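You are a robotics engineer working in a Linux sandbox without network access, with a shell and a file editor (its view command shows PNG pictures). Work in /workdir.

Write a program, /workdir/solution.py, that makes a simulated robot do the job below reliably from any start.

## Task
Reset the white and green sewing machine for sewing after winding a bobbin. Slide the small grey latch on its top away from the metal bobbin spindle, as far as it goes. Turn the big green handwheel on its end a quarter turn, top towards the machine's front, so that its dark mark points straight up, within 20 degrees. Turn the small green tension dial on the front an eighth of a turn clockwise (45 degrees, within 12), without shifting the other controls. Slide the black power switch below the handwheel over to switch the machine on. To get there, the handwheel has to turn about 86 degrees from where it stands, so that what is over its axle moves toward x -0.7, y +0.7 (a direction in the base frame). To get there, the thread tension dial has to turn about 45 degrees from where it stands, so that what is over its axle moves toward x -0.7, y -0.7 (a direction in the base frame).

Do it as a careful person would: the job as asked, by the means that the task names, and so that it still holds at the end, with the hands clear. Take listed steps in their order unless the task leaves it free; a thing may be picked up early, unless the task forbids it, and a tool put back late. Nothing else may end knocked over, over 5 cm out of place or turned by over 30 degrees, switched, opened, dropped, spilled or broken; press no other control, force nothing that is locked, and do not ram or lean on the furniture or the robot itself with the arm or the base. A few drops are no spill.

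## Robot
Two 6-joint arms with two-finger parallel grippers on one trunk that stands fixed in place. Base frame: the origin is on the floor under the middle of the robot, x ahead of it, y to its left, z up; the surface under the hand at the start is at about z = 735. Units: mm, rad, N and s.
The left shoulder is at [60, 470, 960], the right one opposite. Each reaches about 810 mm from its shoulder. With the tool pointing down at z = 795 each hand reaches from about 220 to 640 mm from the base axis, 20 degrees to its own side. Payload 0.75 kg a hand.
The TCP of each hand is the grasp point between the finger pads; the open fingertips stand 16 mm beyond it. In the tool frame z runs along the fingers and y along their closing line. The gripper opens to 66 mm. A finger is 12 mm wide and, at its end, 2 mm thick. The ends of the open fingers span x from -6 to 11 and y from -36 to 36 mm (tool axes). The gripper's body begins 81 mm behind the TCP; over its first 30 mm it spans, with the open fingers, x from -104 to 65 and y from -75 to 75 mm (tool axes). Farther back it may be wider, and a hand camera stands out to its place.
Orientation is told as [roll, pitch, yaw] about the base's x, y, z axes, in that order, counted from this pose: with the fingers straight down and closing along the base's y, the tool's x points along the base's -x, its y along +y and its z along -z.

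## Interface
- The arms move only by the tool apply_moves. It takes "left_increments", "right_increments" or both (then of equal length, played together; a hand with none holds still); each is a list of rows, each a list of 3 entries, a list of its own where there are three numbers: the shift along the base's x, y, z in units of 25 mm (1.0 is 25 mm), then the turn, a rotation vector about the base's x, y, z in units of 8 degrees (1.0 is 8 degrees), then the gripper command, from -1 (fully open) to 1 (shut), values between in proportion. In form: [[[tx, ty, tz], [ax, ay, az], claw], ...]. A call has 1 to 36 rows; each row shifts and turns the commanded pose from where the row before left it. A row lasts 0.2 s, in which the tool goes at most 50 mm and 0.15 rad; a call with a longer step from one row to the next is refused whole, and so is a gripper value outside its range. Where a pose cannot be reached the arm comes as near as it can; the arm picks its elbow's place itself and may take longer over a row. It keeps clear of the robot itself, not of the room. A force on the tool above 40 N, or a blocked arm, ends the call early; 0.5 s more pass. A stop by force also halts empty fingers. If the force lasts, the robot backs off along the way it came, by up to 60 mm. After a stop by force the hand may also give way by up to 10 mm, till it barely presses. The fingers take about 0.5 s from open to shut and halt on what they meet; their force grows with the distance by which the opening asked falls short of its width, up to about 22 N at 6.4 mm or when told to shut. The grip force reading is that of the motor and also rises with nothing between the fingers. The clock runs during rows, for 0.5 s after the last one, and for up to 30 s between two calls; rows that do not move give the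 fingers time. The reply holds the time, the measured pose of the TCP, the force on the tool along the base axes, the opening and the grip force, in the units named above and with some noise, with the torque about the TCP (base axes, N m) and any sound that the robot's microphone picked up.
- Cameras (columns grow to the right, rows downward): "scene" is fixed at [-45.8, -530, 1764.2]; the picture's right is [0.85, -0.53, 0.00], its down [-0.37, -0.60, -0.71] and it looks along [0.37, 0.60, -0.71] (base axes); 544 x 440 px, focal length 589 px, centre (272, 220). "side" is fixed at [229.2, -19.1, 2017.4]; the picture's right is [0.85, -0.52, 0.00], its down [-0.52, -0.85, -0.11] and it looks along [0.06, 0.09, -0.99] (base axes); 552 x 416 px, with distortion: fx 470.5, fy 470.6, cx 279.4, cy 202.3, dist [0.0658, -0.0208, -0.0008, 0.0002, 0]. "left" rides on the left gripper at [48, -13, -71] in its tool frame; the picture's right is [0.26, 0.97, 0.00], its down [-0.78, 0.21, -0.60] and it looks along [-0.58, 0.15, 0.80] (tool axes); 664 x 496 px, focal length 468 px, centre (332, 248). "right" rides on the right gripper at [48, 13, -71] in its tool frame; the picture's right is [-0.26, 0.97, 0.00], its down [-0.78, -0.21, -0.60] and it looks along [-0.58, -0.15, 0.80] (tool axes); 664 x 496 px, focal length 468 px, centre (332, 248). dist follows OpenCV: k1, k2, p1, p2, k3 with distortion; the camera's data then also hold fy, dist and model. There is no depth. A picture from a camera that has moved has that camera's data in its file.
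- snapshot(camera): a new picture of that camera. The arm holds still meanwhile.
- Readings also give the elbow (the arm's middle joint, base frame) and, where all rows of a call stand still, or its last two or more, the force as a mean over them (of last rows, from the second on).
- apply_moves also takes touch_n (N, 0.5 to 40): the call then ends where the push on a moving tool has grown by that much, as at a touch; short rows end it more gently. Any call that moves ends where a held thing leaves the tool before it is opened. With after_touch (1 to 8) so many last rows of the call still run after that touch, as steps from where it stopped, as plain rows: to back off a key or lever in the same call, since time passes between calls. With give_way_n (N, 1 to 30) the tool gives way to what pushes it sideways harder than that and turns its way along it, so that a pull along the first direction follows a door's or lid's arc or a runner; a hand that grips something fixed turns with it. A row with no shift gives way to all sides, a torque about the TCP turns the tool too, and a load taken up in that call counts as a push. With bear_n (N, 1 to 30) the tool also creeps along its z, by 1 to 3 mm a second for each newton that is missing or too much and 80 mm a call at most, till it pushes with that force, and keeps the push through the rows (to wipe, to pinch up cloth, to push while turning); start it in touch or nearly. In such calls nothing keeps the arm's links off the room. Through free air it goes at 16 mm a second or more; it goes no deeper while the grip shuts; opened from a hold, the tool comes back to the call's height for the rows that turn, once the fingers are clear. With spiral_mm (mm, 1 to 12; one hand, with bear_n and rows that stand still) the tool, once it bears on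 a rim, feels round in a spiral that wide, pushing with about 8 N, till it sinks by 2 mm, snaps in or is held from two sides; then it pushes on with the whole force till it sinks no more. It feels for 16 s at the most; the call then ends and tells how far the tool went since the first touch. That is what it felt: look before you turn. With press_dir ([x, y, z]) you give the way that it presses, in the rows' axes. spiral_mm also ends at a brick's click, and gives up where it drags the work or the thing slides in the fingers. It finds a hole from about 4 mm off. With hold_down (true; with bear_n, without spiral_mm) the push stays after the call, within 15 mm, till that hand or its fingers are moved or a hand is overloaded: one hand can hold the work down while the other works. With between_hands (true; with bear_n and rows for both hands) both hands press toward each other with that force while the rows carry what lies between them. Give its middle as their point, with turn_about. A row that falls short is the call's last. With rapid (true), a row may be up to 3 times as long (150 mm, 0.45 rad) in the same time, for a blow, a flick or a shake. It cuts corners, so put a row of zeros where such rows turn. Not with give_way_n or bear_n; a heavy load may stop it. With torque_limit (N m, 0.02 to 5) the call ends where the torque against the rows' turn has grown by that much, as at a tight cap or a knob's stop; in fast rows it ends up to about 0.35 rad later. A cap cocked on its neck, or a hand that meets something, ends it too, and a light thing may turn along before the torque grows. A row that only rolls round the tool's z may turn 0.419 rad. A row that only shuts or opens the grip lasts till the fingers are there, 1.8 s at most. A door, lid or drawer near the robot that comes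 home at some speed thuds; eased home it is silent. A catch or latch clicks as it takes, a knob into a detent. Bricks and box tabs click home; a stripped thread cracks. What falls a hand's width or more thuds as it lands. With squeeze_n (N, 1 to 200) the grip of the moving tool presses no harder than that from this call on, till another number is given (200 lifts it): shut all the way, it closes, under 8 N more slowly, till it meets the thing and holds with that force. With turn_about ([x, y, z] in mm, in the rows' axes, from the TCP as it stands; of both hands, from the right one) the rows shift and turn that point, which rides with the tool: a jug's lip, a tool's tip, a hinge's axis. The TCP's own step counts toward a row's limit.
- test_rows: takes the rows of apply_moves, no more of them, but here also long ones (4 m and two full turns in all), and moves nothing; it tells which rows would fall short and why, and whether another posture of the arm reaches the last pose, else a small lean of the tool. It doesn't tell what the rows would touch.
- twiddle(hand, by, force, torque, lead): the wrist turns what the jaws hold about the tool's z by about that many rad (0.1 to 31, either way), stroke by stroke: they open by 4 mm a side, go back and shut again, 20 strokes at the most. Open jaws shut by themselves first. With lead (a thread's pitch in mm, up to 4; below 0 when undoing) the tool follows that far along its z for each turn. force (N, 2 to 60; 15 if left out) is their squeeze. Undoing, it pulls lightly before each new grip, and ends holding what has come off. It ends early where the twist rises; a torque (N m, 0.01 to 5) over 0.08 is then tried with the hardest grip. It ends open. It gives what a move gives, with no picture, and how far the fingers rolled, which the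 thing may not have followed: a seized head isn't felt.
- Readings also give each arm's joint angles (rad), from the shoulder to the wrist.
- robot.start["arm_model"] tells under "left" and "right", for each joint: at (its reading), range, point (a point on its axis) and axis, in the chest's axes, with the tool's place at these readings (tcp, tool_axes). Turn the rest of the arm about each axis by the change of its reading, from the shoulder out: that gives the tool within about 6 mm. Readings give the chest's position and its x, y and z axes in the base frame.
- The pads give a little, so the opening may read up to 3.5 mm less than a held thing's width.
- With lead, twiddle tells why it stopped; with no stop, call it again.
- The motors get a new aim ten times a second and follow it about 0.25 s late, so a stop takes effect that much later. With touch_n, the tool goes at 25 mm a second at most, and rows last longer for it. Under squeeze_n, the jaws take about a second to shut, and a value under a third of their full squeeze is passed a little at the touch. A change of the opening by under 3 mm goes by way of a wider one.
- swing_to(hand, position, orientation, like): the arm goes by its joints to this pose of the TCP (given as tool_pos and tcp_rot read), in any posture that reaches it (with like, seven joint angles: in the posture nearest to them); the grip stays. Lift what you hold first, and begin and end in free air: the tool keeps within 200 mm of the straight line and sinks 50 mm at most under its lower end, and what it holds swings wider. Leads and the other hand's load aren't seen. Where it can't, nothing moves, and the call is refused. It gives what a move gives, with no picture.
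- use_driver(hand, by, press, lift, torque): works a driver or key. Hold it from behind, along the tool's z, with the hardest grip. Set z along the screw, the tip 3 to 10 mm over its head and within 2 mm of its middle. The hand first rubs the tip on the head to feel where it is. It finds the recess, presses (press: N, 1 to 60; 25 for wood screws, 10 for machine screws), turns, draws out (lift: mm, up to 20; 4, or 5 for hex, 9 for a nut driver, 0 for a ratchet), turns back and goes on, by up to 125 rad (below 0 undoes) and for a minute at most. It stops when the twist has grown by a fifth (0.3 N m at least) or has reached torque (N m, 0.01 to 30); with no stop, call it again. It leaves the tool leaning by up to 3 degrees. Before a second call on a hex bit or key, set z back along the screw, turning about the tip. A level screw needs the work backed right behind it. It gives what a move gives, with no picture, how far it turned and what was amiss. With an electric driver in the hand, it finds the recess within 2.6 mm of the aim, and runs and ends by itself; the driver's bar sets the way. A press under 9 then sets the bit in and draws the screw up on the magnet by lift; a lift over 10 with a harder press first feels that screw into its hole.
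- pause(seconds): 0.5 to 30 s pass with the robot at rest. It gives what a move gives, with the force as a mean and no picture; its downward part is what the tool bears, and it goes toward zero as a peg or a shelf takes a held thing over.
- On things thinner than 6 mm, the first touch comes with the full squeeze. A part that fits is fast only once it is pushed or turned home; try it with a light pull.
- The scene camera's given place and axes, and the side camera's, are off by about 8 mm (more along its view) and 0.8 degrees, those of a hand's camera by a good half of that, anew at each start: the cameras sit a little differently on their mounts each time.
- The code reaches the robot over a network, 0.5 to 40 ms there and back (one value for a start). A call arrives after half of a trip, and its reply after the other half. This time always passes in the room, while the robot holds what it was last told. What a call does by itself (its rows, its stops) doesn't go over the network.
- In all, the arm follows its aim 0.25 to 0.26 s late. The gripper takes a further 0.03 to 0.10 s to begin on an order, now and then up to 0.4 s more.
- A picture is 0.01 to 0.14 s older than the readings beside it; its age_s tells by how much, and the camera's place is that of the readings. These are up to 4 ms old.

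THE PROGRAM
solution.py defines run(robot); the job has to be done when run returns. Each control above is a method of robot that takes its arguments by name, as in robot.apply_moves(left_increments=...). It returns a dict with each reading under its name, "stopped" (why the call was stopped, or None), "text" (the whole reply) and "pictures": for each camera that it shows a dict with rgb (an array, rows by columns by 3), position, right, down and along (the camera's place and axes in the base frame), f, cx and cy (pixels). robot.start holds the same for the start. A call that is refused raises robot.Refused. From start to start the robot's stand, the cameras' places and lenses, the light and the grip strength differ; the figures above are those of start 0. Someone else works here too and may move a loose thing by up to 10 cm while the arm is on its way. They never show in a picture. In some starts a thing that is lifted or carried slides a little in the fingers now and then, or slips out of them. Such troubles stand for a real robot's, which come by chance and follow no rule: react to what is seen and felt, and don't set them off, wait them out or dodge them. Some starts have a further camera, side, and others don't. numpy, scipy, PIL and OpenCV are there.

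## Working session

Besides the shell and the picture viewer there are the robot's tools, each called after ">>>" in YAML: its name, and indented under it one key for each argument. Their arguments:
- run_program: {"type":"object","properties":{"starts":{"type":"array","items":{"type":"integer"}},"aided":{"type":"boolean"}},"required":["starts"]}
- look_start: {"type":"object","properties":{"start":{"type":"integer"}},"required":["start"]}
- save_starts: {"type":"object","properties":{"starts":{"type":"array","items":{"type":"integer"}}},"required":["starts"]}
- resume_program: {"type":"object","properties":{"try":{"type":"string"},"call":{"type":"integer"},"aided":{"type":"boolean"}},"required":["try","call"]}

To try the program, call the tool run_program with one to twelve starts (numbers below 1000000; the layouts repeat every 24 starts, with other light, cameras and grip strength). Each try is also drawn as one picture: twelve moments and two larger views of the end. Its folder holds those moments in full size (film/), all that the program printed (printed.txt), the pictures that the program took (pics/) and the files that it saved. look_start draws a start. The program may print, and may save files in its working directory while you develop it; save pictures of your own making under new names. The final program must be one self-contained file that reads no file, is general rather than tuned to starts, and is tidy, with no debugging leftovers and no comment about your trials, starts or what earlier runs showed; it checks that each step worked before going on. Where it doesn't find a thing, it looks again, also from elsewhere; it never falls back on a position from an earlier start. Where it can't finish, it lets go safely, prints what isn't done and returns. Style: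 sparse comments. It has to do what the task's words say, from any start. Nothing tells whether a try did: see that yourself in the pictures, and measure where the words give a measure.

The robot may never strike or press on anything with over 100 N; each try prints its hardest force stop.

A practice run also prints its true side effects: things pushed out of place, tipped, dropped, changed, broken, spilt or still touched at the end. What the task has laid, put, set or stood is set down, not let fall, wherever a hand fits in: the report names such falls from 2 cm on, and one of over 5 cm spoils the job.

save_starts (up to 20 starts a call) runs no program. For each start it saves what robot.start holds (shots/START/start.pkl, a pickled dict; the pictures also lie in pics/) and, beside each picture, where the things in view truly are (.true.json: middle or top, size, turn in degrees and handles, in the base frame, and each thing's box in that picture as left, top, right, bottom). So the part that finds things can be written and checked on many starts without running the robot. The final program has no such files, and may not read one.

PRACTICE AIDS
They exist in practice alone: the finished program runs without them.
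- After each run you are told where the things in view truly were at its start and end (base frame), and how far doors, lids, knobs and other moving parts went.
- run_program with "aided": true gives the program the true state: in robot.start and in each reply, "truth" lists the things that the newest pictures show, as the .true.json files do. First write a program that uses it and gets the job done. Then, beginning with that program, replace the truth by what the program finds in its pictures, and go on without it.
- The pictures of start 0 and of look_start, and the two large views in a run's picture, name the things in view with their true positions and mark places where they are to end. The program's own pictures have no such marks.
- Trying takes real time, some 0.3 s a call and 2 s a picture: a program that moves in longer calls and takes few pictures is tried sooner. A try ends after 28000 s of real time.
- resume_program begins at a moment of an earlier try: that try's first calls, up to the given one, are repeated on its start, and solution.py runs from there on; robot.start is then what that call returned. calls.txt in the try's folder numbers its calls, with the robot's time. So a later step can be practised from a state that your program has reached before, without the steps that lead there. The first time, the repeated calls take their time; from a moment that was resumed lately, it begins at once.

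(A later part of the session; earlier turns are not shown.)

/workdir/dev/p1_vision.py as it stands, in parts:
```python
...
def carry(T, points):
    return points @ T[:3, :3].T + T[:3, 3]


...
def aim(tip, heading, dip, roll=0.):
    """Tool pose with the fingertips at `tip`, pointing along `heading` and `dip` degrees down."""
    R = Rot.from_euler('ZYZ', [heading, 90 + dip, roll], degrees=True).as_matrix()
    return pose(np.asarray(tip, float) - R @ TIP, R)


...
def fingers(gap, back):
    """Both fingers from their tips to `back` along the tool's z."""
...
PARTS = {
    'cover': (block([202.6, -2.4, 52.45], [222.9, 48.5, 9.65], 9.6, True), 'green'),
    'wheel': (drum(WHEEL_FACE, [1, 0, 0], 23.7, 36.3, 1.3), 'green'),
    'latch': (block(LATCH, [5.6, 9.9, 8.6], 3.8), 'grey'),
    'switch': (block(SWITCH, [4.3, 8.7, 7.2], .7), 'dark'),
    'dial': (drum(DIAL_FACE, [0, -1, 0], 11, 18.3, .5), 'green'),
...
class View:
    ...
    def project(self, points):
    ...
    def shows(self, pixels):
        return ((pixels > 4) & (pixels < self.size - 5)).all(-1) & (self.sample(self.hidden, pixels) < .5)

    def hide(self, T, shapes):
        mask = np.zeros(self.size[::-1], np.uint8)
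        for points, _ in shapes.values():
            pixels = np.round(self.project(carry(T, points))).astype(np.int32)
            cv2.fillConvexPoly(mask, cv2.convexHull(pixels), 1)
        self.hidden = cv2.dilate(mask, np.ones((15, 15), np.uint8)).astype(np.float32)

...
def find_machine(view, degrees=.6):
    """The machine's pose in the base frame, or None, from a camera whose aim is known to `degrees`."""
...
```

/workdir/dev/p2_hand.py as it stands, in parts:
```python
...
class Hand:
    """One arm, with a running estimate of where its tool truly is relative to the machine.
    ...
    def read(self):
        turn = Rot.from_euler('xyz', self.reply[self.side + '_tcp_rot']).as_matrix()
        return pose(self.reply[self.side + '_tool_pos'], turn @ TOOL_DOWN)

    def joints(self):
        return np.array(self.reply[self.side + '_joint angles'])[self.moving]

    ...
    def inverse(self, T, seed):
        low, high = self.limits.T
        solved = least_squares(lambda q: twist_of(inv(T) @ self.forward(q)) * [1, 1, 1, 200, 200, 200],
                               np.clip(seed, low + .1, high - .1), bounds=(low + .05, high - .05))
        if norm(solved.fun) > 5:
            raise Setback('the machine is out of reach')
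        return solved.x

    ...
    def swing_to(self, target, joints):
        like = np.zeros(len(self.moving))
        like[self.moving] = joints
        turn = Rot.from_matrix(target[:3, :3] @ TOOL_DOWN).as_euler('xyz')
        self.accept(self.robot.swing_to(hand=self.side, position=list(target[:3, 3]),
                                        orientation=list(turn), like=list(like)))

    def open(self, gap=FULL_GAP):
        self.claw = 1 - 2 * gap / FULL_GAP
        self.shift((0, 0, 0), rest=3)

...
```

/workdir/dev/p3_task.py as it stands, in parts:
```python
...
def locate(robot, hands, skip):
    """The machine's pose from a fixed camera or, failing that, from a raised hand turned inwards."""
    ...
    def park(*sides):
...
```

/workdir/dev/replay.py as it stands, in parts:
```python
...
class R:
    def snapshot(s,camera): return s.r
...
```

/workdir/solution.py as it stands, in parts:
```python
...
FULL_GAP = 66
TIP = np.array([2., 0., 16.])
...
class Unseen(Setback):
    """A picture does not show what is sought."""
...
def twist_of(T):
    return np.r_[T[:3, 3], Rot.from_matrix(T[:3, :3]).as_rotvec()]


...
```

View /workdir/dev/o.png

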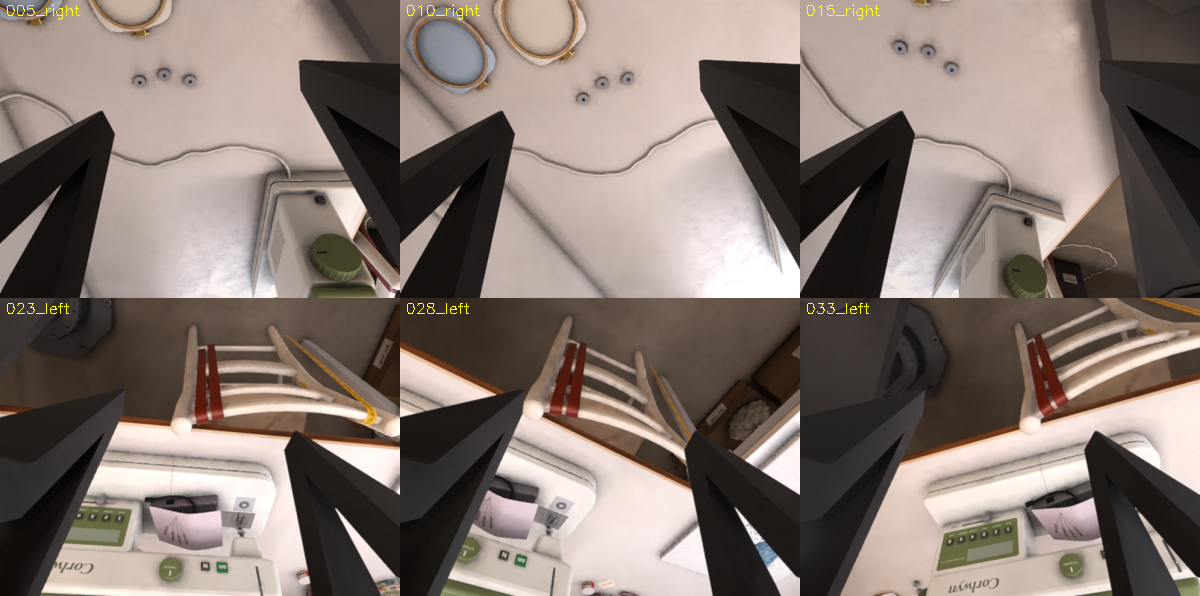

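```bash
cd /workdir; cat dev/mk.sh; wc -l dev/p*.py; cat dev/p1_vision.py
```

```text
#!/bin/bash
cd /workdir; cat dev/p1_vision.py dev/p2_hand.py dev/p3_task.py > solution.py
[ "$1" = final ] || cat dev/p9_debug.py >> solution.py
python3 -m py_compile solution.py
  364 dev/p1_vision.py
  202 dev/p2_hand.py
  207 dev/p3_task.py
   55 dev/p9_debug.py
  828 total
"""Reset the sewing machine: bobbin latch, handwheel, tension dial, power switch.

A fixed camera finds the machine roughly. Each hand then fits an outline model of it to
its own pictures and steers by that fit, since the joints alone are not exact enough.

Machine frame (mm): origin on the handwheel's axis under the latch, x along the machine
away from the wheel, y towards the front, z up.
"""
import itertools

import cv2
import numpy as np
from numpy.linalg import inv, norm
from scipy.ndimage import map_coordinates
from scipy.optimize import least_squares
from scipy.spatial.transform import Rotation as Rot

TABLE_Z = 735
AXLE_HEIGHT = 222
TOOL_DOWN = np.diag([-1., 1., -1.])
FULL_GAP = 66
TIP = np.array([2., 0., 16.])

LATCH = np.array([0., 0., 70.])
LATCH_TRAVEL = np.array([-7., 0., 0.])
WHEEL_FACE = np.array([-46.5, 0., 0.])
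DIAL_FACE = np.array([254., 68., 3.8])
SWITCH = np.array([-24.7, 26., -136.])
SWITCH_TRAVEL = np.array([0., 0., 10.])


class Setback(Exception):
    """A step did not go as it should."""


class Unseen(Setback):
    """A picture does not show what is sought."""


# ---------------------------------------------------------------- geometry

def pose(position, rotation):
    T = np.eye(4)
    T[:3, :3], T[:3, 3] = rotation, position
    return T


def nudge(twist):
    return pose(twist[:3], Rot.from_rotvec(twist[3:6]).as_matrix())


def twist_of(T):
    return np.r_[T[:3, 3], Rot.from_matrix(T[:3, :3]).as_rotvec()]


def carry(T, points):
    return points @ T[:3, :3].T + T[:3, 3]


def spread(mm, degrees):
    return np.diag(np.r_[[mm] * 3, [np.radians(degrees)] * 3] ** 2)


def aim(tip, heading, dip, roll=0.):
    """Tool pose with the fingertips at `tip`, pointing along `heading` and `dip` degrees down."""
    R = Rot.from_euler('ZYZ', [heading, 90 + dip, roll], degrees=True).as_matrix()
    return pose(np.asarray(tip, float) - R @ TIP, R)


def block(centre, half, radius, flat_foot=False):
    a = np.radians(np.arange(0, 91, 18))
    octant = np.array([(np.cos(p) * np.cos(e), np.sin(p) * np.cos(e), np.sin(e))
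                       for p in a for e in a[:-1]] + [(0, 0, 1)])
    corners = []
    for sign in itertools.product((-1, 1), repeat=3):
        points = np.array(half) - radius + octant * radius
        if flat_foot and sign[2] < 0:
            points[:, 2] = half[2]
        corners.append(points * sign)
    return np.vstack(corners) + centre


def drum(face, axis, length, radius, chamfer):
    t = np.linspace(0, 2 * np.pi, 48, endpoint=False)
    ring = np.outer(np.cos(t), [0, 0, 1]) + np.outer(np.sin(t), np.cross(axis, [0, 0, 1]))
    levels = ((0, radius - chamfer), (chamfer, radius), (length, radius))
    return np.vstack([face + np.multiply(axis, depth) + ring * r for depth, r in levels])


def fingers(gap, back):
    """Both fingers from their tips to `back` along the tool's z."""
    k = (16 - back) / 36
    tip = [(x, y, 16) for x in (-3, 7) for y in (.1, 1.7)]
    root = [(x, y, back) for x in (-3 - 12.3 * k, 7 + 7.3 * k) for y in (.1 + 3.2 * k, 1.7 + 15.4 * k)]
    one = np.array(tip + root) + [0, gap / 2, 0]
    return {'finger+': (one, 'dark'), 'finger-': (one * [1, -1, 1], 'dark')}


# Convex parts, each with the shade that sets it off from what is around it.
PARTS = {
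    'cover': (block([202.6, -2.4, 52.45], [222.9, 48.5, 9.65], 9.6, True), 'green'),
    'wheel': (drum(WHEEL_FACE, [1, 0, 0], 23.7, 36.3, 1.3), 'green'),
    'latch': (block(LATCH, [5.6, 9.9, 8.6], 3.8), 'grey'),
    'switch': (block(SWITCH, [4.3, 8.7, 7.2], .7), 'dark'),
    'dial': (drum(DIAL_FACE, [0, -1, 0], 11, 18.3, .5), 'green'),
    'needle key': (block([313.8, 56.5, -9], [7.7, 1.5, 7.8], .7), 'dark'),
    'start key': (block([343.8, 56.5, -9], [9.9, 1.5, 10], .7), 'green'),
}


def parts(*names, **shifts):
    return {name: (PARTS[name][0] + shifts.get(name, 0), PARTS[name][1]) for name in names}


# ---------------------------------------------------------------- pictures

class View:
    def __init__(self, picture):
        self.size = np.array(picture['rgb'].shape[1::-1])
        self.focal = np.array([picture['f'], picture.get('fy', picture['f'])])
        self.centre = np.array([picture['cx'], picture['cy']]) - .5
        self.dist = picture.get('dist')
        axes = np.c_[picture['right'], picture['down'], picture['along']]
        self.camera = pose(picture['position'], Rot.from_matrix(axes).as_matrix())
        self.hidden = np.zeros(self.size[::-1], np.float32)

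        image = cv2.GaussianBlur(picture['rgb'].astype(np.float32), (0, 0), .8)
        some = image[::4, ::4].reshape(-1, 3)
        level, top = some.mean(1), some.max(1)
        pale = (level > 60) & (top < 250) & (some.min(1) > .68 * top) & (some[:, 0] > .9 * some[:, 1])
        white = np.median(some[pale] / level[pale, None], 0) if pale.sum() > 200 else 1.
        r, g, b = np.moveaxis(image / white, 2, 0)
        self.light = (r + g + b) / 3
        green = np.clip((2.5 * (g - b) + 4 * (g - r)) / (self.light + 20), 0, 1)
        bright = np.log(self.light + 25)
        self.shade = {'green': green, 'grey': 1 - green, 'bright': bright, 'dark': -bright}

    def project(self, points):
        p = points[..., :2] / np.maximum(points[..., 2:], 1.)
        if self.dist is not None:
            k1, k2, p1, p2, k3 = self.dist
            x, y = p[..., 0], p[..., 1]
            r2 = np.minimum(x * x + y * y, 1.)
            k = 1 + r2 * (k1 + r2 * (k2 + r2 * k3))
            p = np.stack([x * k + 2 * p1 * x * y + p2 * (r2 + 2 * x * x),
                          y * k + 2 * p2 * x * y + p1 * (r2 + 2 * y * y)], -1)
        return p * self.focal + self.centre

    def sample(self, image, pixels):
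        return map_coordinates(image, [pixels[..., 1], pixels[..., 0]], order=1, mode='nearest')

    def shows(self, pixels):
        return ((pixels > 4) & (pixels < self.size - 5)).all(-1) & (self.sample(self.hidden, pixels) < .5)

    def hide(self, T, shapes):
        mask = np.zeros(self.size[::-1], np.uint8)
        for points, _ in shapes.values():
            pixels = np.round(self.project(carry(T, points))).astype(np.int32)
            cv2.fillConvexPoly(mask, cv2.convexHull(pixels), 1)
        self.hidden = cv2.dilate(mask, np.ones((15, 15), np.uint8)).astype(np.float32)

    def outlines(self, T, shapes, step=5):
        """Model points, pixels and outward normals along the visible outline of each shape."""
        found, hulls = {}, {}
        for name, (points, _) in shapes.items():
            local = carry(T, points)
            if local[:, 2].min() < 5:
                continue
            flat = self.project(local)
            hull = cv2.convexHull(flat.astype(np.float32), returnPoints=False)[:, 0]
            hulls[name] = flat[hull].astype(np.float32)
            sides = np.roll(flat[hull], -1, 0) - flat[hull]
            lengths = norm(sides, axis=1)
            run = np.r_[0, np.cumsum(lengths)]
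            at = np.arange(step / 2, min(run[-1], 8000), step)
            k = np.searchsorted(run, at) - 1
            i, j, t = hull[k], np.roll(hull, -1)[k], (at - run[k]) / lengths[k]
            t = (t * local[i, 2] / (t * local[i, 2] + (1 - t) * local[j, 2]))[:, None]
            model = points[i] * (1 - t) + points[j] * t
            normals = np.c_[sides[k, 1], -sides[k, 0]] / lengths[k, None]
            found[name] = model, self.project(carry(T, model)), normals
        for name, (model, pixels, normals) in list(found.items()):
            keep = self.shows(pixels)
            foot = shapes[name][0][:, 2].min()
            if name.startswith('finger'):
                keep &= model[:, 2] > foot + 3
            if name == 'cover':
                if inv(T)[2, 3] < foot + 25:
                    keep &= model[:, 2] > foot + 6
                for other in set(hulls) - {name}:
                    keep[keep] = [cv2.pointPolygonTest(hulls[other], tuple(p), True) < -3 for p in pixels[keep]]
            found[name] = model[keep], pixels[keep], normals[keep]
        return {name: outline for name, outline in found.items() if len(outline[0])}

    def edges(self, shade, pixels, normals, reach):
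        """Distance along each normal to the best edge within reach; nan where there is none."""
        s = np.arange(-reach - 2, reach + 2.1, .5)
        line = pixels[:, None] + s[:, None] * normals[:, None]
        value, light = self.sample(self.shade[shade], line), self.sample(self.light, line)
        drop = (value[:, :-8] - value[:, 8:] + value[:, 2:-6] - value[:, 6:-2]) / 2
        s = s[4:-4]
        score = np.maximum(drop, 0) * (np.abs(light[:, 3:-5] - light[:, 5:-3]) + 3) ** .7
        score *= np.exp(-.5 * (s / reach) ** 2)
        row, k = np.arange(len(score)), np.clip(score.argmax(1), 1, len(s) - 2)
        a, b, c = score[row, k - 1], score[row, k], score[row, k + 1]
        offset = s[k] + np.clip(.25 * (a - c) / np.minimum(a - 2 * b + c, -1e-9), -.5, .5)
        return np.where(drop[row, k] > .22, offset, np.nan)

    def agreement(self, T, shapes):
        """For each shape, how many outline points lie on an edge and how many there are."""
        counts = {name: (0, 0) for name in shapes}
        for name, (model, pixels, normals) in self.outlines(T, shapes).items():
            offset = self.edges(shapes[name][1], pixels, normals, 4)
            slack = 1.6 if name.startswith('finger') else np.clip(.7 * self.focal[0] / carry(T, model)[:, 2], 1.6, 3.5)
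            counts[name] = (np.abs(offset) < slack).sum(), len(offset)
        return counts

    def guesses(self, T, shapes, span, count=3):
        """Small turns of the camera that bring the outlines onto likely places."""
        outlines = self.outlines(T, shapes, 7)
        if not outlines:
            return []
        grid = np.arange(-span, span + 1, 3.)
        shifts = np.stack(np.meshgrid(grid, grid), -1)
        score = np.zeros(shifts.shape[:2], np.float32)
        for name, (_, pixels, normals) in outlines.items():
            soft = cv2.GaussianBlur(self.shade[shapes[name][1]], (0, 0), 3)
            p = pixels + shifts[:, :, None]
            drop = np.clip(self.sample(soft, p - 5 * normals) - self.sample(soft, p + 5 * normals), 0, .7)
            score += (drop * self.shows(p)).sum(-1) / len(pixels) ** .5
        peaks = score == cv2.dilate(score, np.ones((7, 7), np.uint8))
        middle = np.vstack([outline[1] for outline in outlines.values()]).mean(0)
        turns = []
        for shift in shifts[peaks][np.argsort(-score[peaks])[:count]]:
            a, b = (np.r_[(p - self.centre) / self.focal, 1] for p in (middle, middle + shift))
            turns.append(np.r_[0, 0, 0, np.cross(a, b) / norm(a) / norm(b)])
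        return turns

    def refine(self, T, shapes, prior, twist, reaches):
        information = inv(prior)
        for reach in reaches:
            rows = []
            for name, (model, pixels, normals) in self.outlines(nudge(twist) @ T, shapes).items():
                offset = self.edges(shapes[name][1], pixels, normals, reach)
                rows.append(np.c_[model, pixels + offset[:, None] * normals, normals][np.isfinite(offset)])
            if not sum(map(len, rows)):
                break
            model, pixels, normals = np.split(np.vstack(rows), [3, 5], 1)

            def miss(x):
                return ((self.project(carry(nudge(x) @ T, model)) - pixels) * normals).sum(1)

            scale = max(reach / 3, .8)
            for _ in range(5):
                r = miss(twist)
                J = np.array([miss(twist + e) - r for e in np.eye(6) * 1e-5]).T / 1e-5
                weighted = J.T * (.15 / (scale ** 2 + r ** 2))
                information = weighted @ J + inv(prior)
                twist = twist - np.linalg.solve(information, weighted @ r + inv(prior) @ twist)
        return twist, inv(information)

    def fit(self, T, shapes, prior, span, reaches=(16, 12, 8, 5, 3, 3)):
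        """Best correction to the model's pose T in the camera, with its covariance and agreement."""
        best = None
        for start in [np.zeros(6)] + self.guesses(T, shapes, span):
            twist, covariance = self.refine(T, shapes, prior, start, reaches)
            counts = self.agreement(nudge(twist) @ T, shapes)
            score = sum(good - .3 * total for good, total in counts.values()) - .3 * twist @ inv(prior) @ twist
            if best is None or score > best[0]:
                best = score, twist, covariance, counts
        return best[1:]

    def slide(self, T, name, travel, shades):
        """How far a sliding part stands along its travel (0 to 1), by its upper edges, as its foot lies in shadow."""
        best = (.4, None)
        for share, aside in itertools.product(np.arange(-.4, 1.41, .05), np.arange(-4, 5)):
            shapes = parts(name, **{name: share * travel + [0, aside, 0]})
            for model, pixels, normals in self.outlines(T, shapes, 2).values():
                upper = model[:, 2] > shapes[name][0][:, 2].mean()
                if upper.sum() > 12:
                    offsets = np.array([self.edges(shade, pixels[upper], normals[upper], 4) for shade in shades])
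                    score = np.nansum(1 / (1 + (offsets / 2) ** 2)) / upper.sum()
                    if score > best[0]:
                        best = score, share
        if best[1] is None:
            raise Unseen('the %s is not seen' % name)
        return best[1]

    def mark(self, T, face, towards, radii, sign):
        """Angle of a light (sign 1) or dark radial mark on a round face, from upright to `towards`."""
        angles = np.arange(-180, 180)
        rays = np.outer(np.cos(np.radians(angles)), [0, 0, 1]) + np.outer(np.sin(np.radians(angles)), towards)
        pixels = self.project(carry(T, face + rays[:, None] * np.linspace(*radii, 16)[:, None]))
        seen = self.shows(pixels).all(1)
        if seen.sum() < 90:
            raise Unseen('the marked face is hidden')
        value = sign * np.log(self.sample(self.light, pixels) + 10)
        value -= np.median(value[seen], 0)
        bar = np.where(seen, np.percentile(value, 15, 1), 0)
        near = (bar.argmax() + np.arange(-14, 15)) % 360
        weight = np.maximum(bar[near] - bar.max() / 2, 0)
        if bar.max() < .12 or not seen[near[weight > 0]].all():
            raise Unseen('the mark is not seen')
        return wrap(angles[bar.argmax()] + np.average(np.arange(-14, 15), weights=weight))


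def wrap(degrees):
    return (degrees + 180) % 360 - 180


def matches(counts, name, least=.5):
    good, total = counts[name]
    return good >= 8 and good >= least * total


def upright(x, y, heading):
    return pose([x, y, TABLE_Z + AXLE_HEIGHT], Rot.from_euler('z', heading).as_matrix())


def candidates(view, count=4):
    """Places on the table where the green in a picture looks like the cover and the wheel."""
    cell = 8
    x, y = np.meshgrid(np.arange(0, 1100, cell), np.arange(-800, 800, cell), indexing='ij')
    layers = []
    for height in (57, 0):
        local = carry(inv(view.camera), np.stack([x, y, x * 0 + TABLE_Z + AXLE_HEIGHT + height], -1))
        pixels = view.project(local)
        green = np.minimum(2 * view.sample(view.shade['green'], pixels), 1)
        layers.append((green * (view.shows(pixels) & (local[..., 2] > 50))).astype(np.float32))
    dx, dy = np.meshgrid(*[np.arange(-60, 61) * cell] * 2, indexing='ij')
    found = []
    for heading in np.radians(np.arange(0, 360, 4)):
        along = dx * np.cos(heading) + dy * np.sin(heading)
        across = np.abs(dy * np.cos(heading) - dx * np.sin(heading))
        cover = (along > -20) & (along < 425) & (across < 48)
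        around = (along > -50) & (along < 455) & (across < 85) & ~cover
        wheel = (along > -48) & (along < -24) & (across < 32)
        beside = (along > -75) & (along < -24) & (across < 60) & ~wheel
        score = sum(weight * cv2.filter2D(layer, -1, (inner / inner.sum() - outer / outer.sum()).astype(np.float32),
                                          borderType=cv2.BORDER_CONSTANT)
                    for layer, inner, outer, weight in zip(layers, (cover, wheel), (around, beside), (1, .25)))
        k = score.argmax()
        found.append((score.flat[k], x.flat[k], y.flat[k], heading))
    chosen = []
    for score, *place in sorted(found, reverse=True):
        if score > .2 and all(abs(wrap(np.degrees(place[2] - other[2]))) > 15 for other in chosen):
            chosen.append(place)
    return [upright(*place) for place in chosen[:count]]


def find_machine(view, degrees=.6):
    """The machine's pose in the base frame, or None, from a camera whose aim is known to `degrees`."""
    shapes = parts('cover', 'wheel', 'dial')
    best = (0, None)
    for place in candidates(view):
        T = inv(view.camera) @ place
        on_table = np.array([twist_of(T @ nudge(e * 1e-3) @ inv(T)) / 1e-3 for e in np.eye(6)[[0, 1, 5]]]).T
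        prior = on_table @ np.diag([30., 30., .06]) ** 2 @ on_table.T + spread(5, degrees)
        twist, _, counts = view.fit(T, shapes, prior, 15, (8, 6, 4, 3, 3))
        score = sum(good for good, _ in counts.values())
        if score > best[0] and matches(counts, 'cover', .4) and matches(counts, 'wheel', .3):
            step = np.diag([30., 30., .06]) ** 2 @ on_table.T @ inv(prior) @ twist
            best = score, place @ nudge([step[0], step[1], 0, 0, 0, step[2]])
    return best[1]
```

```bash
cd /workdir; cat dev/p2_hand.py; cat dev/x_blind.py
```

```text
# ---------------------------------------------------------------- arms

class Hand:
    """One arm, with a running estimate of where its tool truly is relative to the machine.

    The estimate's state: six joint offsets, the machine's x, y, z and heading, and a
    leftover twist of the tool.
    """

    JOINT_DOUBT = np.radians([.8, .8, .8, 2.5, 1.5, 3.5])
    MACHINE_DOUBT = np.array([12, 12, 5, .02])
    LEFTOVER_DOUBT = np.array([3, 3, 3, .01, .01, .01])

    def __init__(self, robot, side):
        self.robot, self.side, self.reply = robot, side, robot.start
        model = robot.start['arm_model'][side]
        limits = np.array(model['range'])
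        self.moving = limits[:, 1] > limits[:, 0]
        self.limits = limits[self.moving]
        self.zero, self.axes, self.pivots = (np.array(model[k])[self.moving] for k in ('at', 'axis', 'point'))
        self.flange = pose(model['tcp'], Rot.from_matrix(np.transpose(model['tool_axes'])).as_matrix())
        self.chest = pose(robot.start['chest position'], np.transpose(robot.start['chest axes']))
        self.home = self.read(), self.joints()
        self.claw = -1.
        first = View(robot.start['pictures'][side])
        self.given_mount = self.mount = inv(self.read()) @ first.camera
        self.backdrop, self.calibrated = robot.start['pictures'][side]['rgb'], False
        self.machine = self.state = self.doubt = None

    def read(self):
        turn = Rot.from_euler('xyz', self.reply[self.side + '_tcp_rot']).as_matrix()
        return pose(self.reply[self.side + '_tool_pos'], turn @ TOOL_DOWN)

    def joints(self):
        return np.array(self.reply[self.side + '_joint angles'])[self.moving]

    def gap(self):
        return self.reply[self.side + '_finger_gap']

    def forward(self, joints):
        T = self.chest
        for axis, pivot, angle in zip(self.axes, self.pivots, joints - self.zero):
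            R = Rot.from_rotvec(axis * angle).as_matrix()
            T = T @ pose(pivot - R @ pivot, R)
        return T @ self.flange

    def inverse(self, T, seed):
        low, high = self.limits.T
        solved = least_squares(lambda q: twist_of(inv(T) @ self.forward(q)) * [1, 1, 1, 200, 200, 200],
                               np.clip(seed, low + .1, high - .1), bounds=(low + .05, high - .05))
        if norm(solved.fun) > 5:
            raise Setback('the machine is out of reach')
        return solved.x

    def believe(self, machine):
        self.machine, self.state = machine, np.zeros(16)
        self.doubt = np.diag(np.r_[self.JOINT_DOUBT, self.MACHINE_DOUBT, self.LEFTOVER_DOUBT] ** 2)

    def loosen(self, amount):
        growth = np.r_[self.JOINT_DOUBT, np.zeros(4), 2 * self.LEFTOVER_DOUBT] * amount
        self.doubt = self.doubt + np.diag(growth ** 2)

    def corrected(self, reading, joints, state):
        machine = self.machine @ nudge(np.r_[state[6:9], 0, 0, state[9]])
        return inv(machine) @ reading @ inv(self.forward(joints)) @ self.forward(joints + state[:6]) @ nudge(state[10:])

    def where(self):
        """The tool's true pose in the machine frame."""
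        return self.corrected(self.read(), self.joints(), self.state)

    def tip(self):
        return carry(self.where(), TIP)

    def calibrate(self, picture):
        """Find the camera's true place on the hand from the outline of the open fingers."""
        self.backdrop = np.maximum(self.backdrop, picture['rgb'])
        view, shapes = View({**picture, 'rgb': self.backdrop}), fingers(FULL_GAP, -20)
        twist, _, counts = view.fit(inv(self.given_mount), shapes, spread(5, .35), 45, (35, 25, 15, 8, 4, 3))
        if not all(matches(counts, name, .75) for name in shapes):
            raise Unseen('the %s camera does not show its fingers well' % self.side)
        self.mount, self.calibrated = self.given_mount @ inv(nudge(twist)), True

    def look(self, shapes, *needed):
        """Take a picture and correct the estimate by it. Gives the view and the machine's pose in it."""
        picture = self.robot.snapshot(camera=self.side)['pictures'][self.side]
        if not self.calibrated:
            self.calibrate(picture)
        view = View(picture)
        view.hide(inv(self.mount), fingers(max(self.gap(), 0), -60))
        self.loosen(.12)

        def seen(state):
            return inv(self.corrected(self.read(), self.joints(), state) @ self.mount)

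        T = seen(self.state)
        J = np.array([twist_of(seen(self.state + e) @ inv(T)) for e in np.eye(16) * 1e-5]).T / 1e-5
        prior = J @ self.doubt @ J.T
        middle = carry(T, shapes[needed[0]][0].mean(0))
        ray = np.c_[np.eye(3), np.cross(np.eye(3), middle).T][:2]
        span = np.clip(3.5 * view.focal[0] * np.trace(ray @ prior @ ray.T) ** .5 / norm(middle), 30, 150)
        twist, covariance, counts = view.fit(T, shapes, prior, span)
        for name in needed:
            if not matches(counts, name):
                raise Unseen('the %s is not seen where it should be' % name)
        gain = self.doubt @ J.T @ inv(prior)
        self.doubt = self.doubt - gain @ (prior - covariance) @ gain.T
        self.state = self.state + gain @ twist
        T = nudge(twist) @ T
        self.state[10:] = twist_of(nudge(self.state[10:]) @ inv(self.where()) @ inv(self.mount @ T))
        return view, T

    def force(self):
        """Force on the tool in the machine's axes, joint friction included."""
        return self.machine[:3, :3].T @ self.reply[self.side + '_wrist_force']

    def accept(self, reply):
        self.reply = reply
        if reply['stopped']:
            raise Setback('the %s arm was stopped: %s' % (self.side, reply['stopped']))

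    def shift(self, move, turn=(0, 0, 0), rows=1, rest=0, **options):
        """Change the commanded pose by `move` (mm) and `turn` (rad), both in the base frame."""
        rows = int(max(rows, np.ceil(norm(move) / 30), np.ceil(norm(turn) / .12)))
        plan = [[list(np.divide(move, 25 * rows)), list(np.degrees(turn) / (8 * rows)), self.claw]] * rows
        plan += [[[0, 0, 0], [0, 0, 0], self.claw]] * rest
        for k in range(0, len(plan), 36):
            self.accept(self.robot.apply_moves(**{self.side + '_increments': plan[k:k + 36]}, **options))

    def way_to(self, goal):
        now = self.read()
        then = now @ inv(self.where()) @ goal
        return then[:3, 3] - now[:3, 3], Rot.from_matrix(then[:3, :3] @ now[:3, :3].T).as_rotvec()

    def go(self, goal, within):
        """Move to a pose in the machine frame, adding to the command until joint friction is overcome."""
        for attempt in range(16):
            move, turn = self.way_to(goal)
            if max(norm(move), 80 * norm(turn)) < within * (1 if attempt < 10 else 2):
                return
            self.shift(move, turn, rows=max(2, norm(move) / (4 * within)))
        raise Setback('the %s hand does not get to its place' % self.side)

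    def bend_wrist(self, goal, wrist):
        """Go by the joints to a pose, unless the wrist is already bent down (1) or up (-1) as asked."""
        if self.joints()[4] * wrist > 0:
            return
        seed = np.r_[self.joints()[:3], 0, .8 * wrist, 0]
        target = self.read() @ inv(self.where()) @ goal
        for _ in range(2):
            seed = self.inverse(target, seed)
            target = target @ inv(self.corrected(target, seed, self.state)) @ goal
        self.swing_to(target, seed)
        self.loosen(.5)

    def swing_to(self, target, joints):
        like = np.zeros(len(self.moving))
        like[self.moving] = joints
        turn = Rot.from_matrix(target[:3, :3] @ TOOL_DOWN).as_euler('xyz')
        self.accept(self.robot.swing_to(hand=self.side, position=list(target[:3, 3]),
                                        orientation=list(turn), like=list(like)))

    def open(self, gap=FULL_GAP):
        self.claw = 1 - 2 * gap / FULL_GAP
        self.shift((0, 0, 0), rest=3)

    def grip(self, name, width):
        self.open(0)
        if abs(self.gap() - width) > 5:
            raise Setback('the fingers missed the %s' % name)

    def push(self, direction, step, stroke, force, limit):
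        """Creep on until, within the `stroke` range, the tool is held up by `force` above its running friction."""
        direction = np.divide(direction, norm(direction))
        start, gone, running = self.tip(), 0., []
        for _ in range(45):
            self.shift(self.machine[:3, :3] @ direction * step)
            before, gone = gone, (self.tip() - start) @ direction
            load = -self.force() @ direction
            moving = gone - before > .4 * step
            held = load > limit or (running and load > np.median(running) + force * (2 if moving else 1))
            if moving:
                running.append(load)
            if held and gone > stroke[0]:
                return
            if load > limit or gone > stroke[1]:
                break
        raise Setback('the %s hand met no stop where one should be' % self.side)

    def roll(self, degrees, **options):
        self.shift((0, 0, 0), self.read()[:3, 2] * np.radians(degrees), rows=np.ceil(abs(degrees) / 4), **options)

    def back_off(self, distance):
        """Draw back along the fingers, and up a little since the arm sags when it reverses."""
        self.shift(-distance * self.read()[:3, 2] + [0, 0, 10], rows=distance / 10)

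    def park(self):
        self.open()
        if norm(self.read()[:3, 3] - self.home[0][:3, 3]) > 60:
            self.back_off(70)
        self.swing_to(*self.home)

_find = find_machine
def _probe(robot):
    hands = {side: Hand(robot, side) for side in ('right', 'left')}
    M = _find(View(robot.start['pictures']['scene']))
    for name, hand in hands.items():
        for heading in (55, 30, 80):
            hand.park()
            hand.shift((0, 0, 0), (0, 0, np.radians(heading) * -np.sign(hand.home[0][1, 3])))
            m = _find(View(robot.snapshot(camera=name)['pictures'][name]), 3)
            print(name[0], heading, None if m is None else (twist_of(inv(M) @ m)[[0, 1, 5]] * [1, 1, 57.3]).round(), end='; ')
        hand.park()
def find_machine(view, degrees=.6):
    return None if degrees < 1 else _find(view, degrees)
_run2 = run
def run(robot):
    _probe(robot); _run2(robot)
```

```bash
cd /workdir; cat dev/p3_task.py; cat dev/p9_debug.py
```

```text
# ---------------------------------------------------------------- the job

TOP_VIEW = aim([-195, 0, 155], 0, 58)
LATCH_VIEW = aim([-105, 0, 140], 0, 48)
END_VIEW = aim([-150, 10, -105], 0, 25)
FRONT_VIEW = aim([254, 240, 150], -80, 58)
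DIAL_VIEW = aim([254, 160, 10], -90, 10)
FRONT = parts('cover', 'dial', 'needle key', 'start key')


def observe(hand, place, read, within=5):
    """What `read` finds from a place or, failing that, from farther back and to either side."""
    for aside in (0, 15, -15):
        hand.go(place @ nudge([0, aside, -abs(aside), 0, 0, 0]), within)
        try:
            return read(hand)
        except Unseen as trouble:
            reason = str(trouble)
    raise Unseen(reason)


def sight(shapes, *needed):
    return lambda hand: hand.look(shapes, *needed)


def latch_share(hand):
    view, T = hand.look(parts('cover', 'wheel'), 'cover')
    return np.clip(view.slide(T, 'latch', LATCH_TRAVEL, ('grey', 'bright')), 0, 1)


def switch_share(hand):
    view, T = hand.look(parts('cover', 'wheel'), 'wheel')
    return np.clip(view.slide(T, 'switch', SWITCH_TRAVEL, ('dark',)), 0, 1)


def wheel_angle(hand):
    """Degrees from upright to the wheel's mark, positive towards the front."""
    view, T = hand.look(parts('cover', 'wheel'), 'wheel')
    return view.mark(T, WHEEL_FACE, [0, 1, 0], (21, 32), -1)


def dial_angle(hand):
    """Degrees from upright to the dial's mark, clockwise."""
    view, T = hand.look(FRONT, 'dial')
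    return view.mark(T, DIAL_FACE, [-1, 0, 0], (8, 13), 1)


def come_to_end(hand):
    if hand.joints()[4] > 0:
        observe(hand, TOP_VIEW, sight(parts('cover', 'wheel'), 'wheel', 'cover'), 15)
    hand.bend_wrist(END_VIEW, -1)


def roll_until(hand, remaining, todo, most, **options):
    """Roll the hand, `most` degrees at most, until `remaining` finds nothing left to turn."""
    for _ in range(6):
        step = np.clip(todo, -min(45, most), min(45, most))
        hand.roll(step, **options)
        most -= abs(step)
        try:
            todo = remaining()
        except Unseen:
            todo -= step
        if abs(todo) < 3 or most < 1:
            return


def slide_latch(hand, notes):
    observe(hand, TOP_VIEW, sight(parts('cover', 'wheel'), 'wheel', 'cover'), 15)
    share = observe(hand, LATCH_VIEW, latch_share)
    for _ in range(3):
        place = LATCH + share * LATCH_TRAVEL
        shapes = parts('cover', 'wheel', 'latch', latch=share * LATCH_TRAVEL)
        observe(hand, aim(place + [-45, 0, 34], 0, 41), sight(shapes, 'latch', 'cover'), 4)
        hand.go(aim(place + [-10, 0, 14], 0, 35), 4)
        hand.go(aim(place + [1, 0, 1.5], 0, 35), 1.8)
        hand.grip('latch', 20)
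        hand.push(LATCH_TRAVEL, 1.1, (5 - 7 * share, 14), 5, 34)
        hand.shift((0, 0, 6), rows=3)
        hand.open()
        hand.back_off(30)
        share = observe(hand, LATCH_VIEW, latch_share)
        if share > .65:
            return
    raise Setback('the latch stays short of its end')


def turn_wheel(hand, notes):
    """The wheel is wider than the jaws, so the spread fingertips bear on its face and roll."""
    def on_axle(x, roll):
        goal = aim([x, 0, 0], 0, 0, roll)
        goal[1:3, 3] = 0
        return goal

    come_to_end(hand)
    angle = observe(hand, END_VIEW, wheel_angle)
    for force in (6, 9, 12):
        if abs(angle) < 10:
            return
        roll = np.clip(-angle * .6, -50, 50)
        hand.go(on_axle(-100, 0), 6)
        observe(hand, on_axle(-78, roll), wheel_angle, 3)
        hand.open(54)
        hand.go(on_axle(-62, roll), 3)
        hand.go(on_axle(-54, roll), 2)
        hand.push([1, 0, 0], .6, (2, 16), 4, 32)
        # The arm gives a few degrees before the wheel follows.
        roll_until(hand, lambda: wheel_angle(hand), angle + 6 * np.sign(angle), 125, bear_n=force)
        hand.back_off(40)
        hand.open()
        angle = observe(hand, END_VIEW, wheel_angle)
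    if abs(angle) > 15:
        raise Setback('the mark on the handwheel is %.0f degrees off' % angle)


def turn_dial(hand, notes):
    observe(hand, FRONT_VIEW, sight(FRONT, 'dial', 'cover'), 15)
    hand.bend_wrist(DIAL_VIEW, -1)
    angle = observe(hand, DIAL_VIEW, dial_angle)
    target = notes.setdefault('dial', angle + 45)
    for _ in range(3):
        todo = wrap(target - angle)
        if abs(todo) < 6:
            break
        roll = np.clip(-todo / 2, -30, 30)
        observe(hand, aim(DIAL_FACE + [0, 27, 0], -90, 0, roll), dial_angle, 3)
        hand.go(aim(DIAL_FACE + [0, 8, 0], -90, 0, roll), 3)
        hand.go(aim(DIAL_FACE + [0, -7.5, 0], -90, 0, roll), 2)
        hand.grip('dial', 37)
        roll_until(hand, lambda: wrap(target - dial_angle(hand)), todo, 70)
        hand.open()
        hand.back_off(30)
        angle = observe(hand, DIAL_VIEW, dial_angle)
    if abs(wrap(target - angle)) > 9:
        raise Setback('the dial is %.0f degrees off' % wrap(angle - target))
    hand.park()


def slide_switch(hand, notes):
    come_to_end(hand)
    share = observe(hand, END_VIEW, switch_share)
    for _ in range(3):
        place = SWITCH + share * SWITCH_TRAVEL
        shapes = parts('wheel', 'switch', switch=share * SWITCH_TRAVEL)
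        observe(hand, aim(place + [-40, 0, 6], 0, 15), sight(shapes, 'switch'), 3)
        hand.go(aim(place + [-15, 0, -3], 0, 12), 3)
        # Arriving from below takes up the joints' friction before the switch is pushed.
        hand.go(aim(place + [.5, 0, -4], 0, 12), 2)
        hand.go(aim(place + [.5, 0, 0], 0, 12), 1.8)
        hand.grip('switch', 17)
        hand.push(SWITCH_TRAVEL, 2.5, (7 - 10 * share, 20), 3.5, 26)
        hand.open()
        hand.back_off(30)
        share = observe(hand, END_VIEW, switch_share)
        if share > .65:
            return
    raise Setback('the switch stays short of its end')


def locate(robot, hands, skip):
    """The machine's pose from a fixed camera or, failing that, from a raised hand turned inwards."""
    fixed = [name for name in ('scene', 'side') if name in robot.start['pictures']]
    cameras = fixed + list(hands)
    for name in cameras[skip:] + cameras[:skip]:
        for heading in (None,) if name in fixed else (55, 30, 80):
            if heading:
                hand = hands[name]
                hand.park()
                hand.shift((0, 0, 0), (0, 0, np.radians(heading) * -np.sign(hand.home[0][1, 3])))
            machine = find_machine(View(robot.snapshot(camera=name)['pictures'][name]), .6 if name in fixed else 3)
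            if machine is not None:
                return machine
    raise Unseen('the sewing machine is not in sight')


def run(robot):
    hands = {side: Hand(robot, side) for side in ('right', 'left')}
    steps = [('slide the bobbin latch', 'right', slide_latch), ('turn the handwheel', 'right', turn_wheel),
             ('turn the tension dial', 'left', turn_dial), ('switch the machine on', 'right', slide_switch)]

    def park(*sides):
        for side in sides:
            for _ in range(2):
                try:
                    hands[side].park()
                    break
                except (Setback, robot.Refused) as trouble:
                    print('While drawing back:', trouble)

    machine, notes, failures = None, {}, 0
    while steps and failures < 5:
        what, side, step = steps[0]
        try:
            if machine is None:
                machine = locate(robot, hands, failures // 2)
                for hand in hands.values():
                    hand.believe(machine)
            step(hands[side], notes)
            steps, failures = steps[1:], 0
        except (Setback, robot.Refused) as trouble:
            print('Could not %s: %s' % (what, trouble))
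            machine, failures = None, failures + 1
            park(side, *(set(hands) - {side}))
    park('right')
    print('Not done: ' + ', '.join(what for what, _, _ in steps) if steps else 'All four controls are set.')


# ---- development only
import pickle as _pk, sys as _sys
np.set_printoptions(precision=1, suppress=True, linewidth=200)
_F = open('trace.txt', 'w'); _LOOKS = []; _N = [0]; _NOW = {}
def note(*a): print('#', *a, file=_F, flush=True)
def _tr(r):
    for t in r.get('truth') or []:
        for k in ('latch', 'handwheel', 'tension', 'power'):
            if k in t['name']: _NOW[k] = t['now']
    return ' '.join(str(v) for v in _NOW.values())
class _Proxy:
    def __init__(s, r): s.r = r; s.start = r.start; s.Refused = r.Refused; _tr(r.start)
    def __getattr__(s, n):
        f = getattr(s.r, n)
        def g(*a, **k):
            _N[0] += 1; r = f(*a, **k)
            if n == 'swing_to' and r['stopped']: note('SWING', k, r['text'][:900])
            _tr(r); s.last = r; return r
        return g
def _wrap(name):
    f = getattr(Hand, name)
    def g(h, *a, **k):
        try: return f(h, *a, **k)
        finally:
            if h.state is not None:
                W = h.where(); r = h.reply; extra = r['text'].split('time:')[0].strip()[:150] + ' '.join(l for l in r['text'].split('\n') if 'sound' in l or 'heard' in l)
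                cmd = h.machine[:3, :3].T @ a[0] if name == 'shift' else ''
                print(_N[0], h.side[0], name, cmd, 'tip', h.tip(), 'rot', np.degrees([np.arctan2(W[1, 2], W[0, 2]), -np.arcsin(W[2, 2]), np.arctan2(W[2, 1], -W[2, 0])]), 'F', h.force(), 'Mz %.2f' % (h.read()[:3, 2] @ r[h.side + '_moment']), 'gap', h.gap(), '|', _tr({}), extra, file=_F, flush=True)
    setattr(Hand, name, g)
for _n in ('shift', 'swing_to'): _wrap(_n)
_look = Hand.look
def _lk(h, shapes, *needed, **k):
    a = h.where(); out = None
    try:
        out = _look(h, shapes, *needed, **k); return out
    finally:
        b = h.where()
        _LOOKS.append(dict(n=_N[0], side=h.side, pic=h.robot.last['pictures'][h.side], reply={k: v for k, v in h.reply.items() if k != 'pictures'}, T=out and out[1], before=a, mount=h.mount, shapes=shapes, now=dict(_NOW)))
        print(_N[0], h.side[0], 'look', (b - a)[:3, 3], np.degrees(Rot.from_matrix(b[:3, :3] @ a[:3, :3].T).as_rotvec()), out and ' '.join('%s %d/%d' % (k, *v) for k, v in out[0].agreement(out[1], shapes).items()), file=_F, flush=True)
Hand.look = _lk
def _meas(name):
    f = getattr(View, name)
    def g(*a, **k):
        r = None
        try:
            r = f(*a, **k); return r
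        finally: note(name, a[2], r if r is None else round(float(r), 2), '|', _tr({}))
    setattr(View, name, g)
_meas('slide'); _meas('mark')
_run = run
def run(robot):
    try: _run(_Proxy(robot))
    finally: _pk.dump(_LOOKS, open('looks.pkl', 'wb'))
```

```bash
cd /workdir; cat > dev/t20.py <<'EOF'
import pickle, sys, numpy as np
exec(open('dev/p1_vision.py').read()); exec(open('dev/p2_hand.py').read())
np.set_printoptions(precision=0, suppress=True, linewidth=200)
class R: pass
Ms=[]
for s in range(0,24,2):
    st=pickle.load(open(f'shots/{s}/start.pkl','rb'))
    M=find_machine(View(st['pictures']['scene']))
    print(s, M[:3,3], round(np.degrees(np.arctan2(M[1,0],M[0,0]))), np.array(st['right_tool_pos']))
    Ms.append((st,M))
pickle.dump([m for _,m in Ms],open('dev/Ms.pkl','wb'))
st=Ms[0][0]; r=R(); r.start=st
for side,sg in (('right',1),('left',-1)):
    h=Hand(r,side); v=View(st['pictures'][side])
    print(side, h.limits.round(2).tolist())
    for pos in ([300,-470*sg,1160],[250,-430*sg,1300],[300,-400*sg,1300],[300,-450*sg,1350]):
      for head in (20,40,60,80):
        for dip in (70,55,40):
            T=aim(pos,head*sg,dip)
            try: q=h.inverse(T,h.joints())
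            except Setback: continue
            fr=[]
            for _,M in Ms:
                C=inv(T@h.mount)@M
                v.hide(inv(h.mount), fingers(66,-60))
                pts=np.vstack([PARTS[k][0][::7] for k in ('cover','wheel')])
                loc=carry(C,pts); fr.append((v.shows(v.project(loc))&(loc[:,2]>0)).mean())
            if np.mean(fr)>.75: print(side,pos,head,dip,np.round(np.min(fr),2),np.round(np.mean(fr),2),np.degrees(q))
EOF
python3 dev/t20.py
```

```text
0 [437. -29. 957.] 45 [ 301. -470. 1159.]
2 [497. -42. 957.] 45 [ 301. -470. 1159.]
4 [530.   0. 957.] 45 [ 300. -471. 1158.]
6 [423. -20. 957.] 45 [ 301. -470. 1158.]
8 [500. -38. 957.] 45 [ 300. -470. 1159.]
10 [542.   4. 957.] 45 [ 300. -470. 1158.]
12 [429. -20. 957.] 45 [ 300. -470. 1158.]
14 [510. -22. 957.] 45 [ 301. -470. 1158.]
16 [538.   7. 957.] 45 [ 300. -470. 1159.]
18 [494. -30. 957.] 45 [ 300. -471. 1158.]
20 [497. -17. 957.] 45 [ 300. -471. 1158.]
22 [520. -47. 957.] 44 [ 300. -470. 1158.]
right [[-3.05, 3.05], [-1.82, 1.22], [0.03, 3.11], [-3.05, 3.05], [-1.83, 2.2], [-3.05, 3.05]]
right [300, -470, 1160] 60 70 0.7 0.95 [-17. -24.  93.  20. 105. -71.]
right [300, -470, 1160] 60 55 0.65 0.91 [-31. -27. 100.  36. 103. -81.]
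right [300, -470, 1160] 60 40 1.0 1.0 [-42. -27. 108.  51. 105. -91.]
right [300, -470, 1160] 80 70 1.0 1.0 [-17. -20.  90.  21. 111. -90.]
right [300, -470, 1160] 80 55 1.0 1.0 [-29. -19.  94.  36. 113. -97.]
right [300, -470, 1160] 80 40 0.84 0.89 [ -37.  -17.  100.   49.  115. -103.]
right [250, -430, 1300] 40 55 0.63 0.85 [-22. -29.  70.  34. 116. -40.]
right [300, -400, 1300] 60 55 0.93 0.98 [-11. -17.  61.  37. 117. -48.]
left [[-3.05, 3.05], [-1.82, 1.22], [0.03, 3.11], [-3.05, 3.05], [-1.83, 2.2], [-3.05, 3.05]]
left [300, 470, 1160] 40 40 0.49 0.82 [-43. -38. 115.  49.  93. -76.]
left [300, 470, 1160] 60 40 1.0 1.0 [-42. -27. 108.  51. 105. -91.]
left [250, 430, 1300] 40 55 0.79 0.86 [-22. -29.  70.  34. 116. -40.]
left [300, 400, 1300] 40 55 0.6 0.88 [ -3. -22.  66.  24. 108. -30.]
left [300, 400, 1300] 60 55 1.0 1.0 [-11. -17.  61.  38. 117. -48.]
```

```bash
cd /workdir; python3 - <<'EOF'
p='dev/p2_hand.py'; s=open(p).read()
s=s.rstrip('\n')+'''

    def survey(self, heading, dip):
        """A view over the table from the parked hand, turned inwards by `heading`."""
        place, joints = self.home
        target = aim(carry(place, TIP), -heading * np.sign(place[1, 3]), dip)
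        self.park()
        self.swing_to(target, self.inverse(target, joints))
        view = View(self.robot.snapshot(camera=self.side)['pictures'][self.side])
        view.hide(inv(self.mount), fingers(FULL_GAP, -60))
        self.park()
        return view
'''
open(p,'w').write(s)
p='dev/p3_task.py'; s=open(p).read()
a=s.index('def locate('); b=s.index('def run(')
s=s[:a]+'''def locate(robot, hands, skip):
    """The machine's pose from a fixed camera or, failing that, from a hand's."""
    cameras = [name for name in ('scene', 'side') if name in robot.start['pictures']] + list(hands)
    for name in cameras[skip:] + cameras[:skip]:
        if name in hands:
            found = (find_machine(hands[name].survey(*way), 3) for way in ((60, 42), (80, 55), (35, 50)))
        else:
            found = [find_machine(View(robot.snapshot(camera=name)['pictures'][name]), .6)]
        for machine in found:
            if machine is not None:
                return machine
    raise Unseen('the sewing machine is not in sight')


'''+s[b:]
open(p,'w').write(s)
EOF
cat > dev/x_blind.py <<'EOF'

_find = find_machine
def _probe(robot):
    hands = {side: Hand(robot, side) for side in ('right', 'left')}
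    M = _find(View(robot.start['pictures']['scene']), .6)
    for name, hand in hands.items():
        for way in ((60, 42), (80, 55), (35, 50)):
            m = _find(hand.survey(*way), 3)
            print(name[0], way, None if m is None else (twist_of(inv(M) @ m)[[0, 1, 5]] * [1, 1, 57.3]).round(), end='; ')
def find_machine(view, degrees=.6):
    return None if degrees < 1 else _find(view, degrees)
_run2 = run
def run(robot):
    _probe(robot); _run2(robot)
EOF
dev/mk.sh; cat dev/x_blind.py >> solution.py
```

```text
(no output)
```

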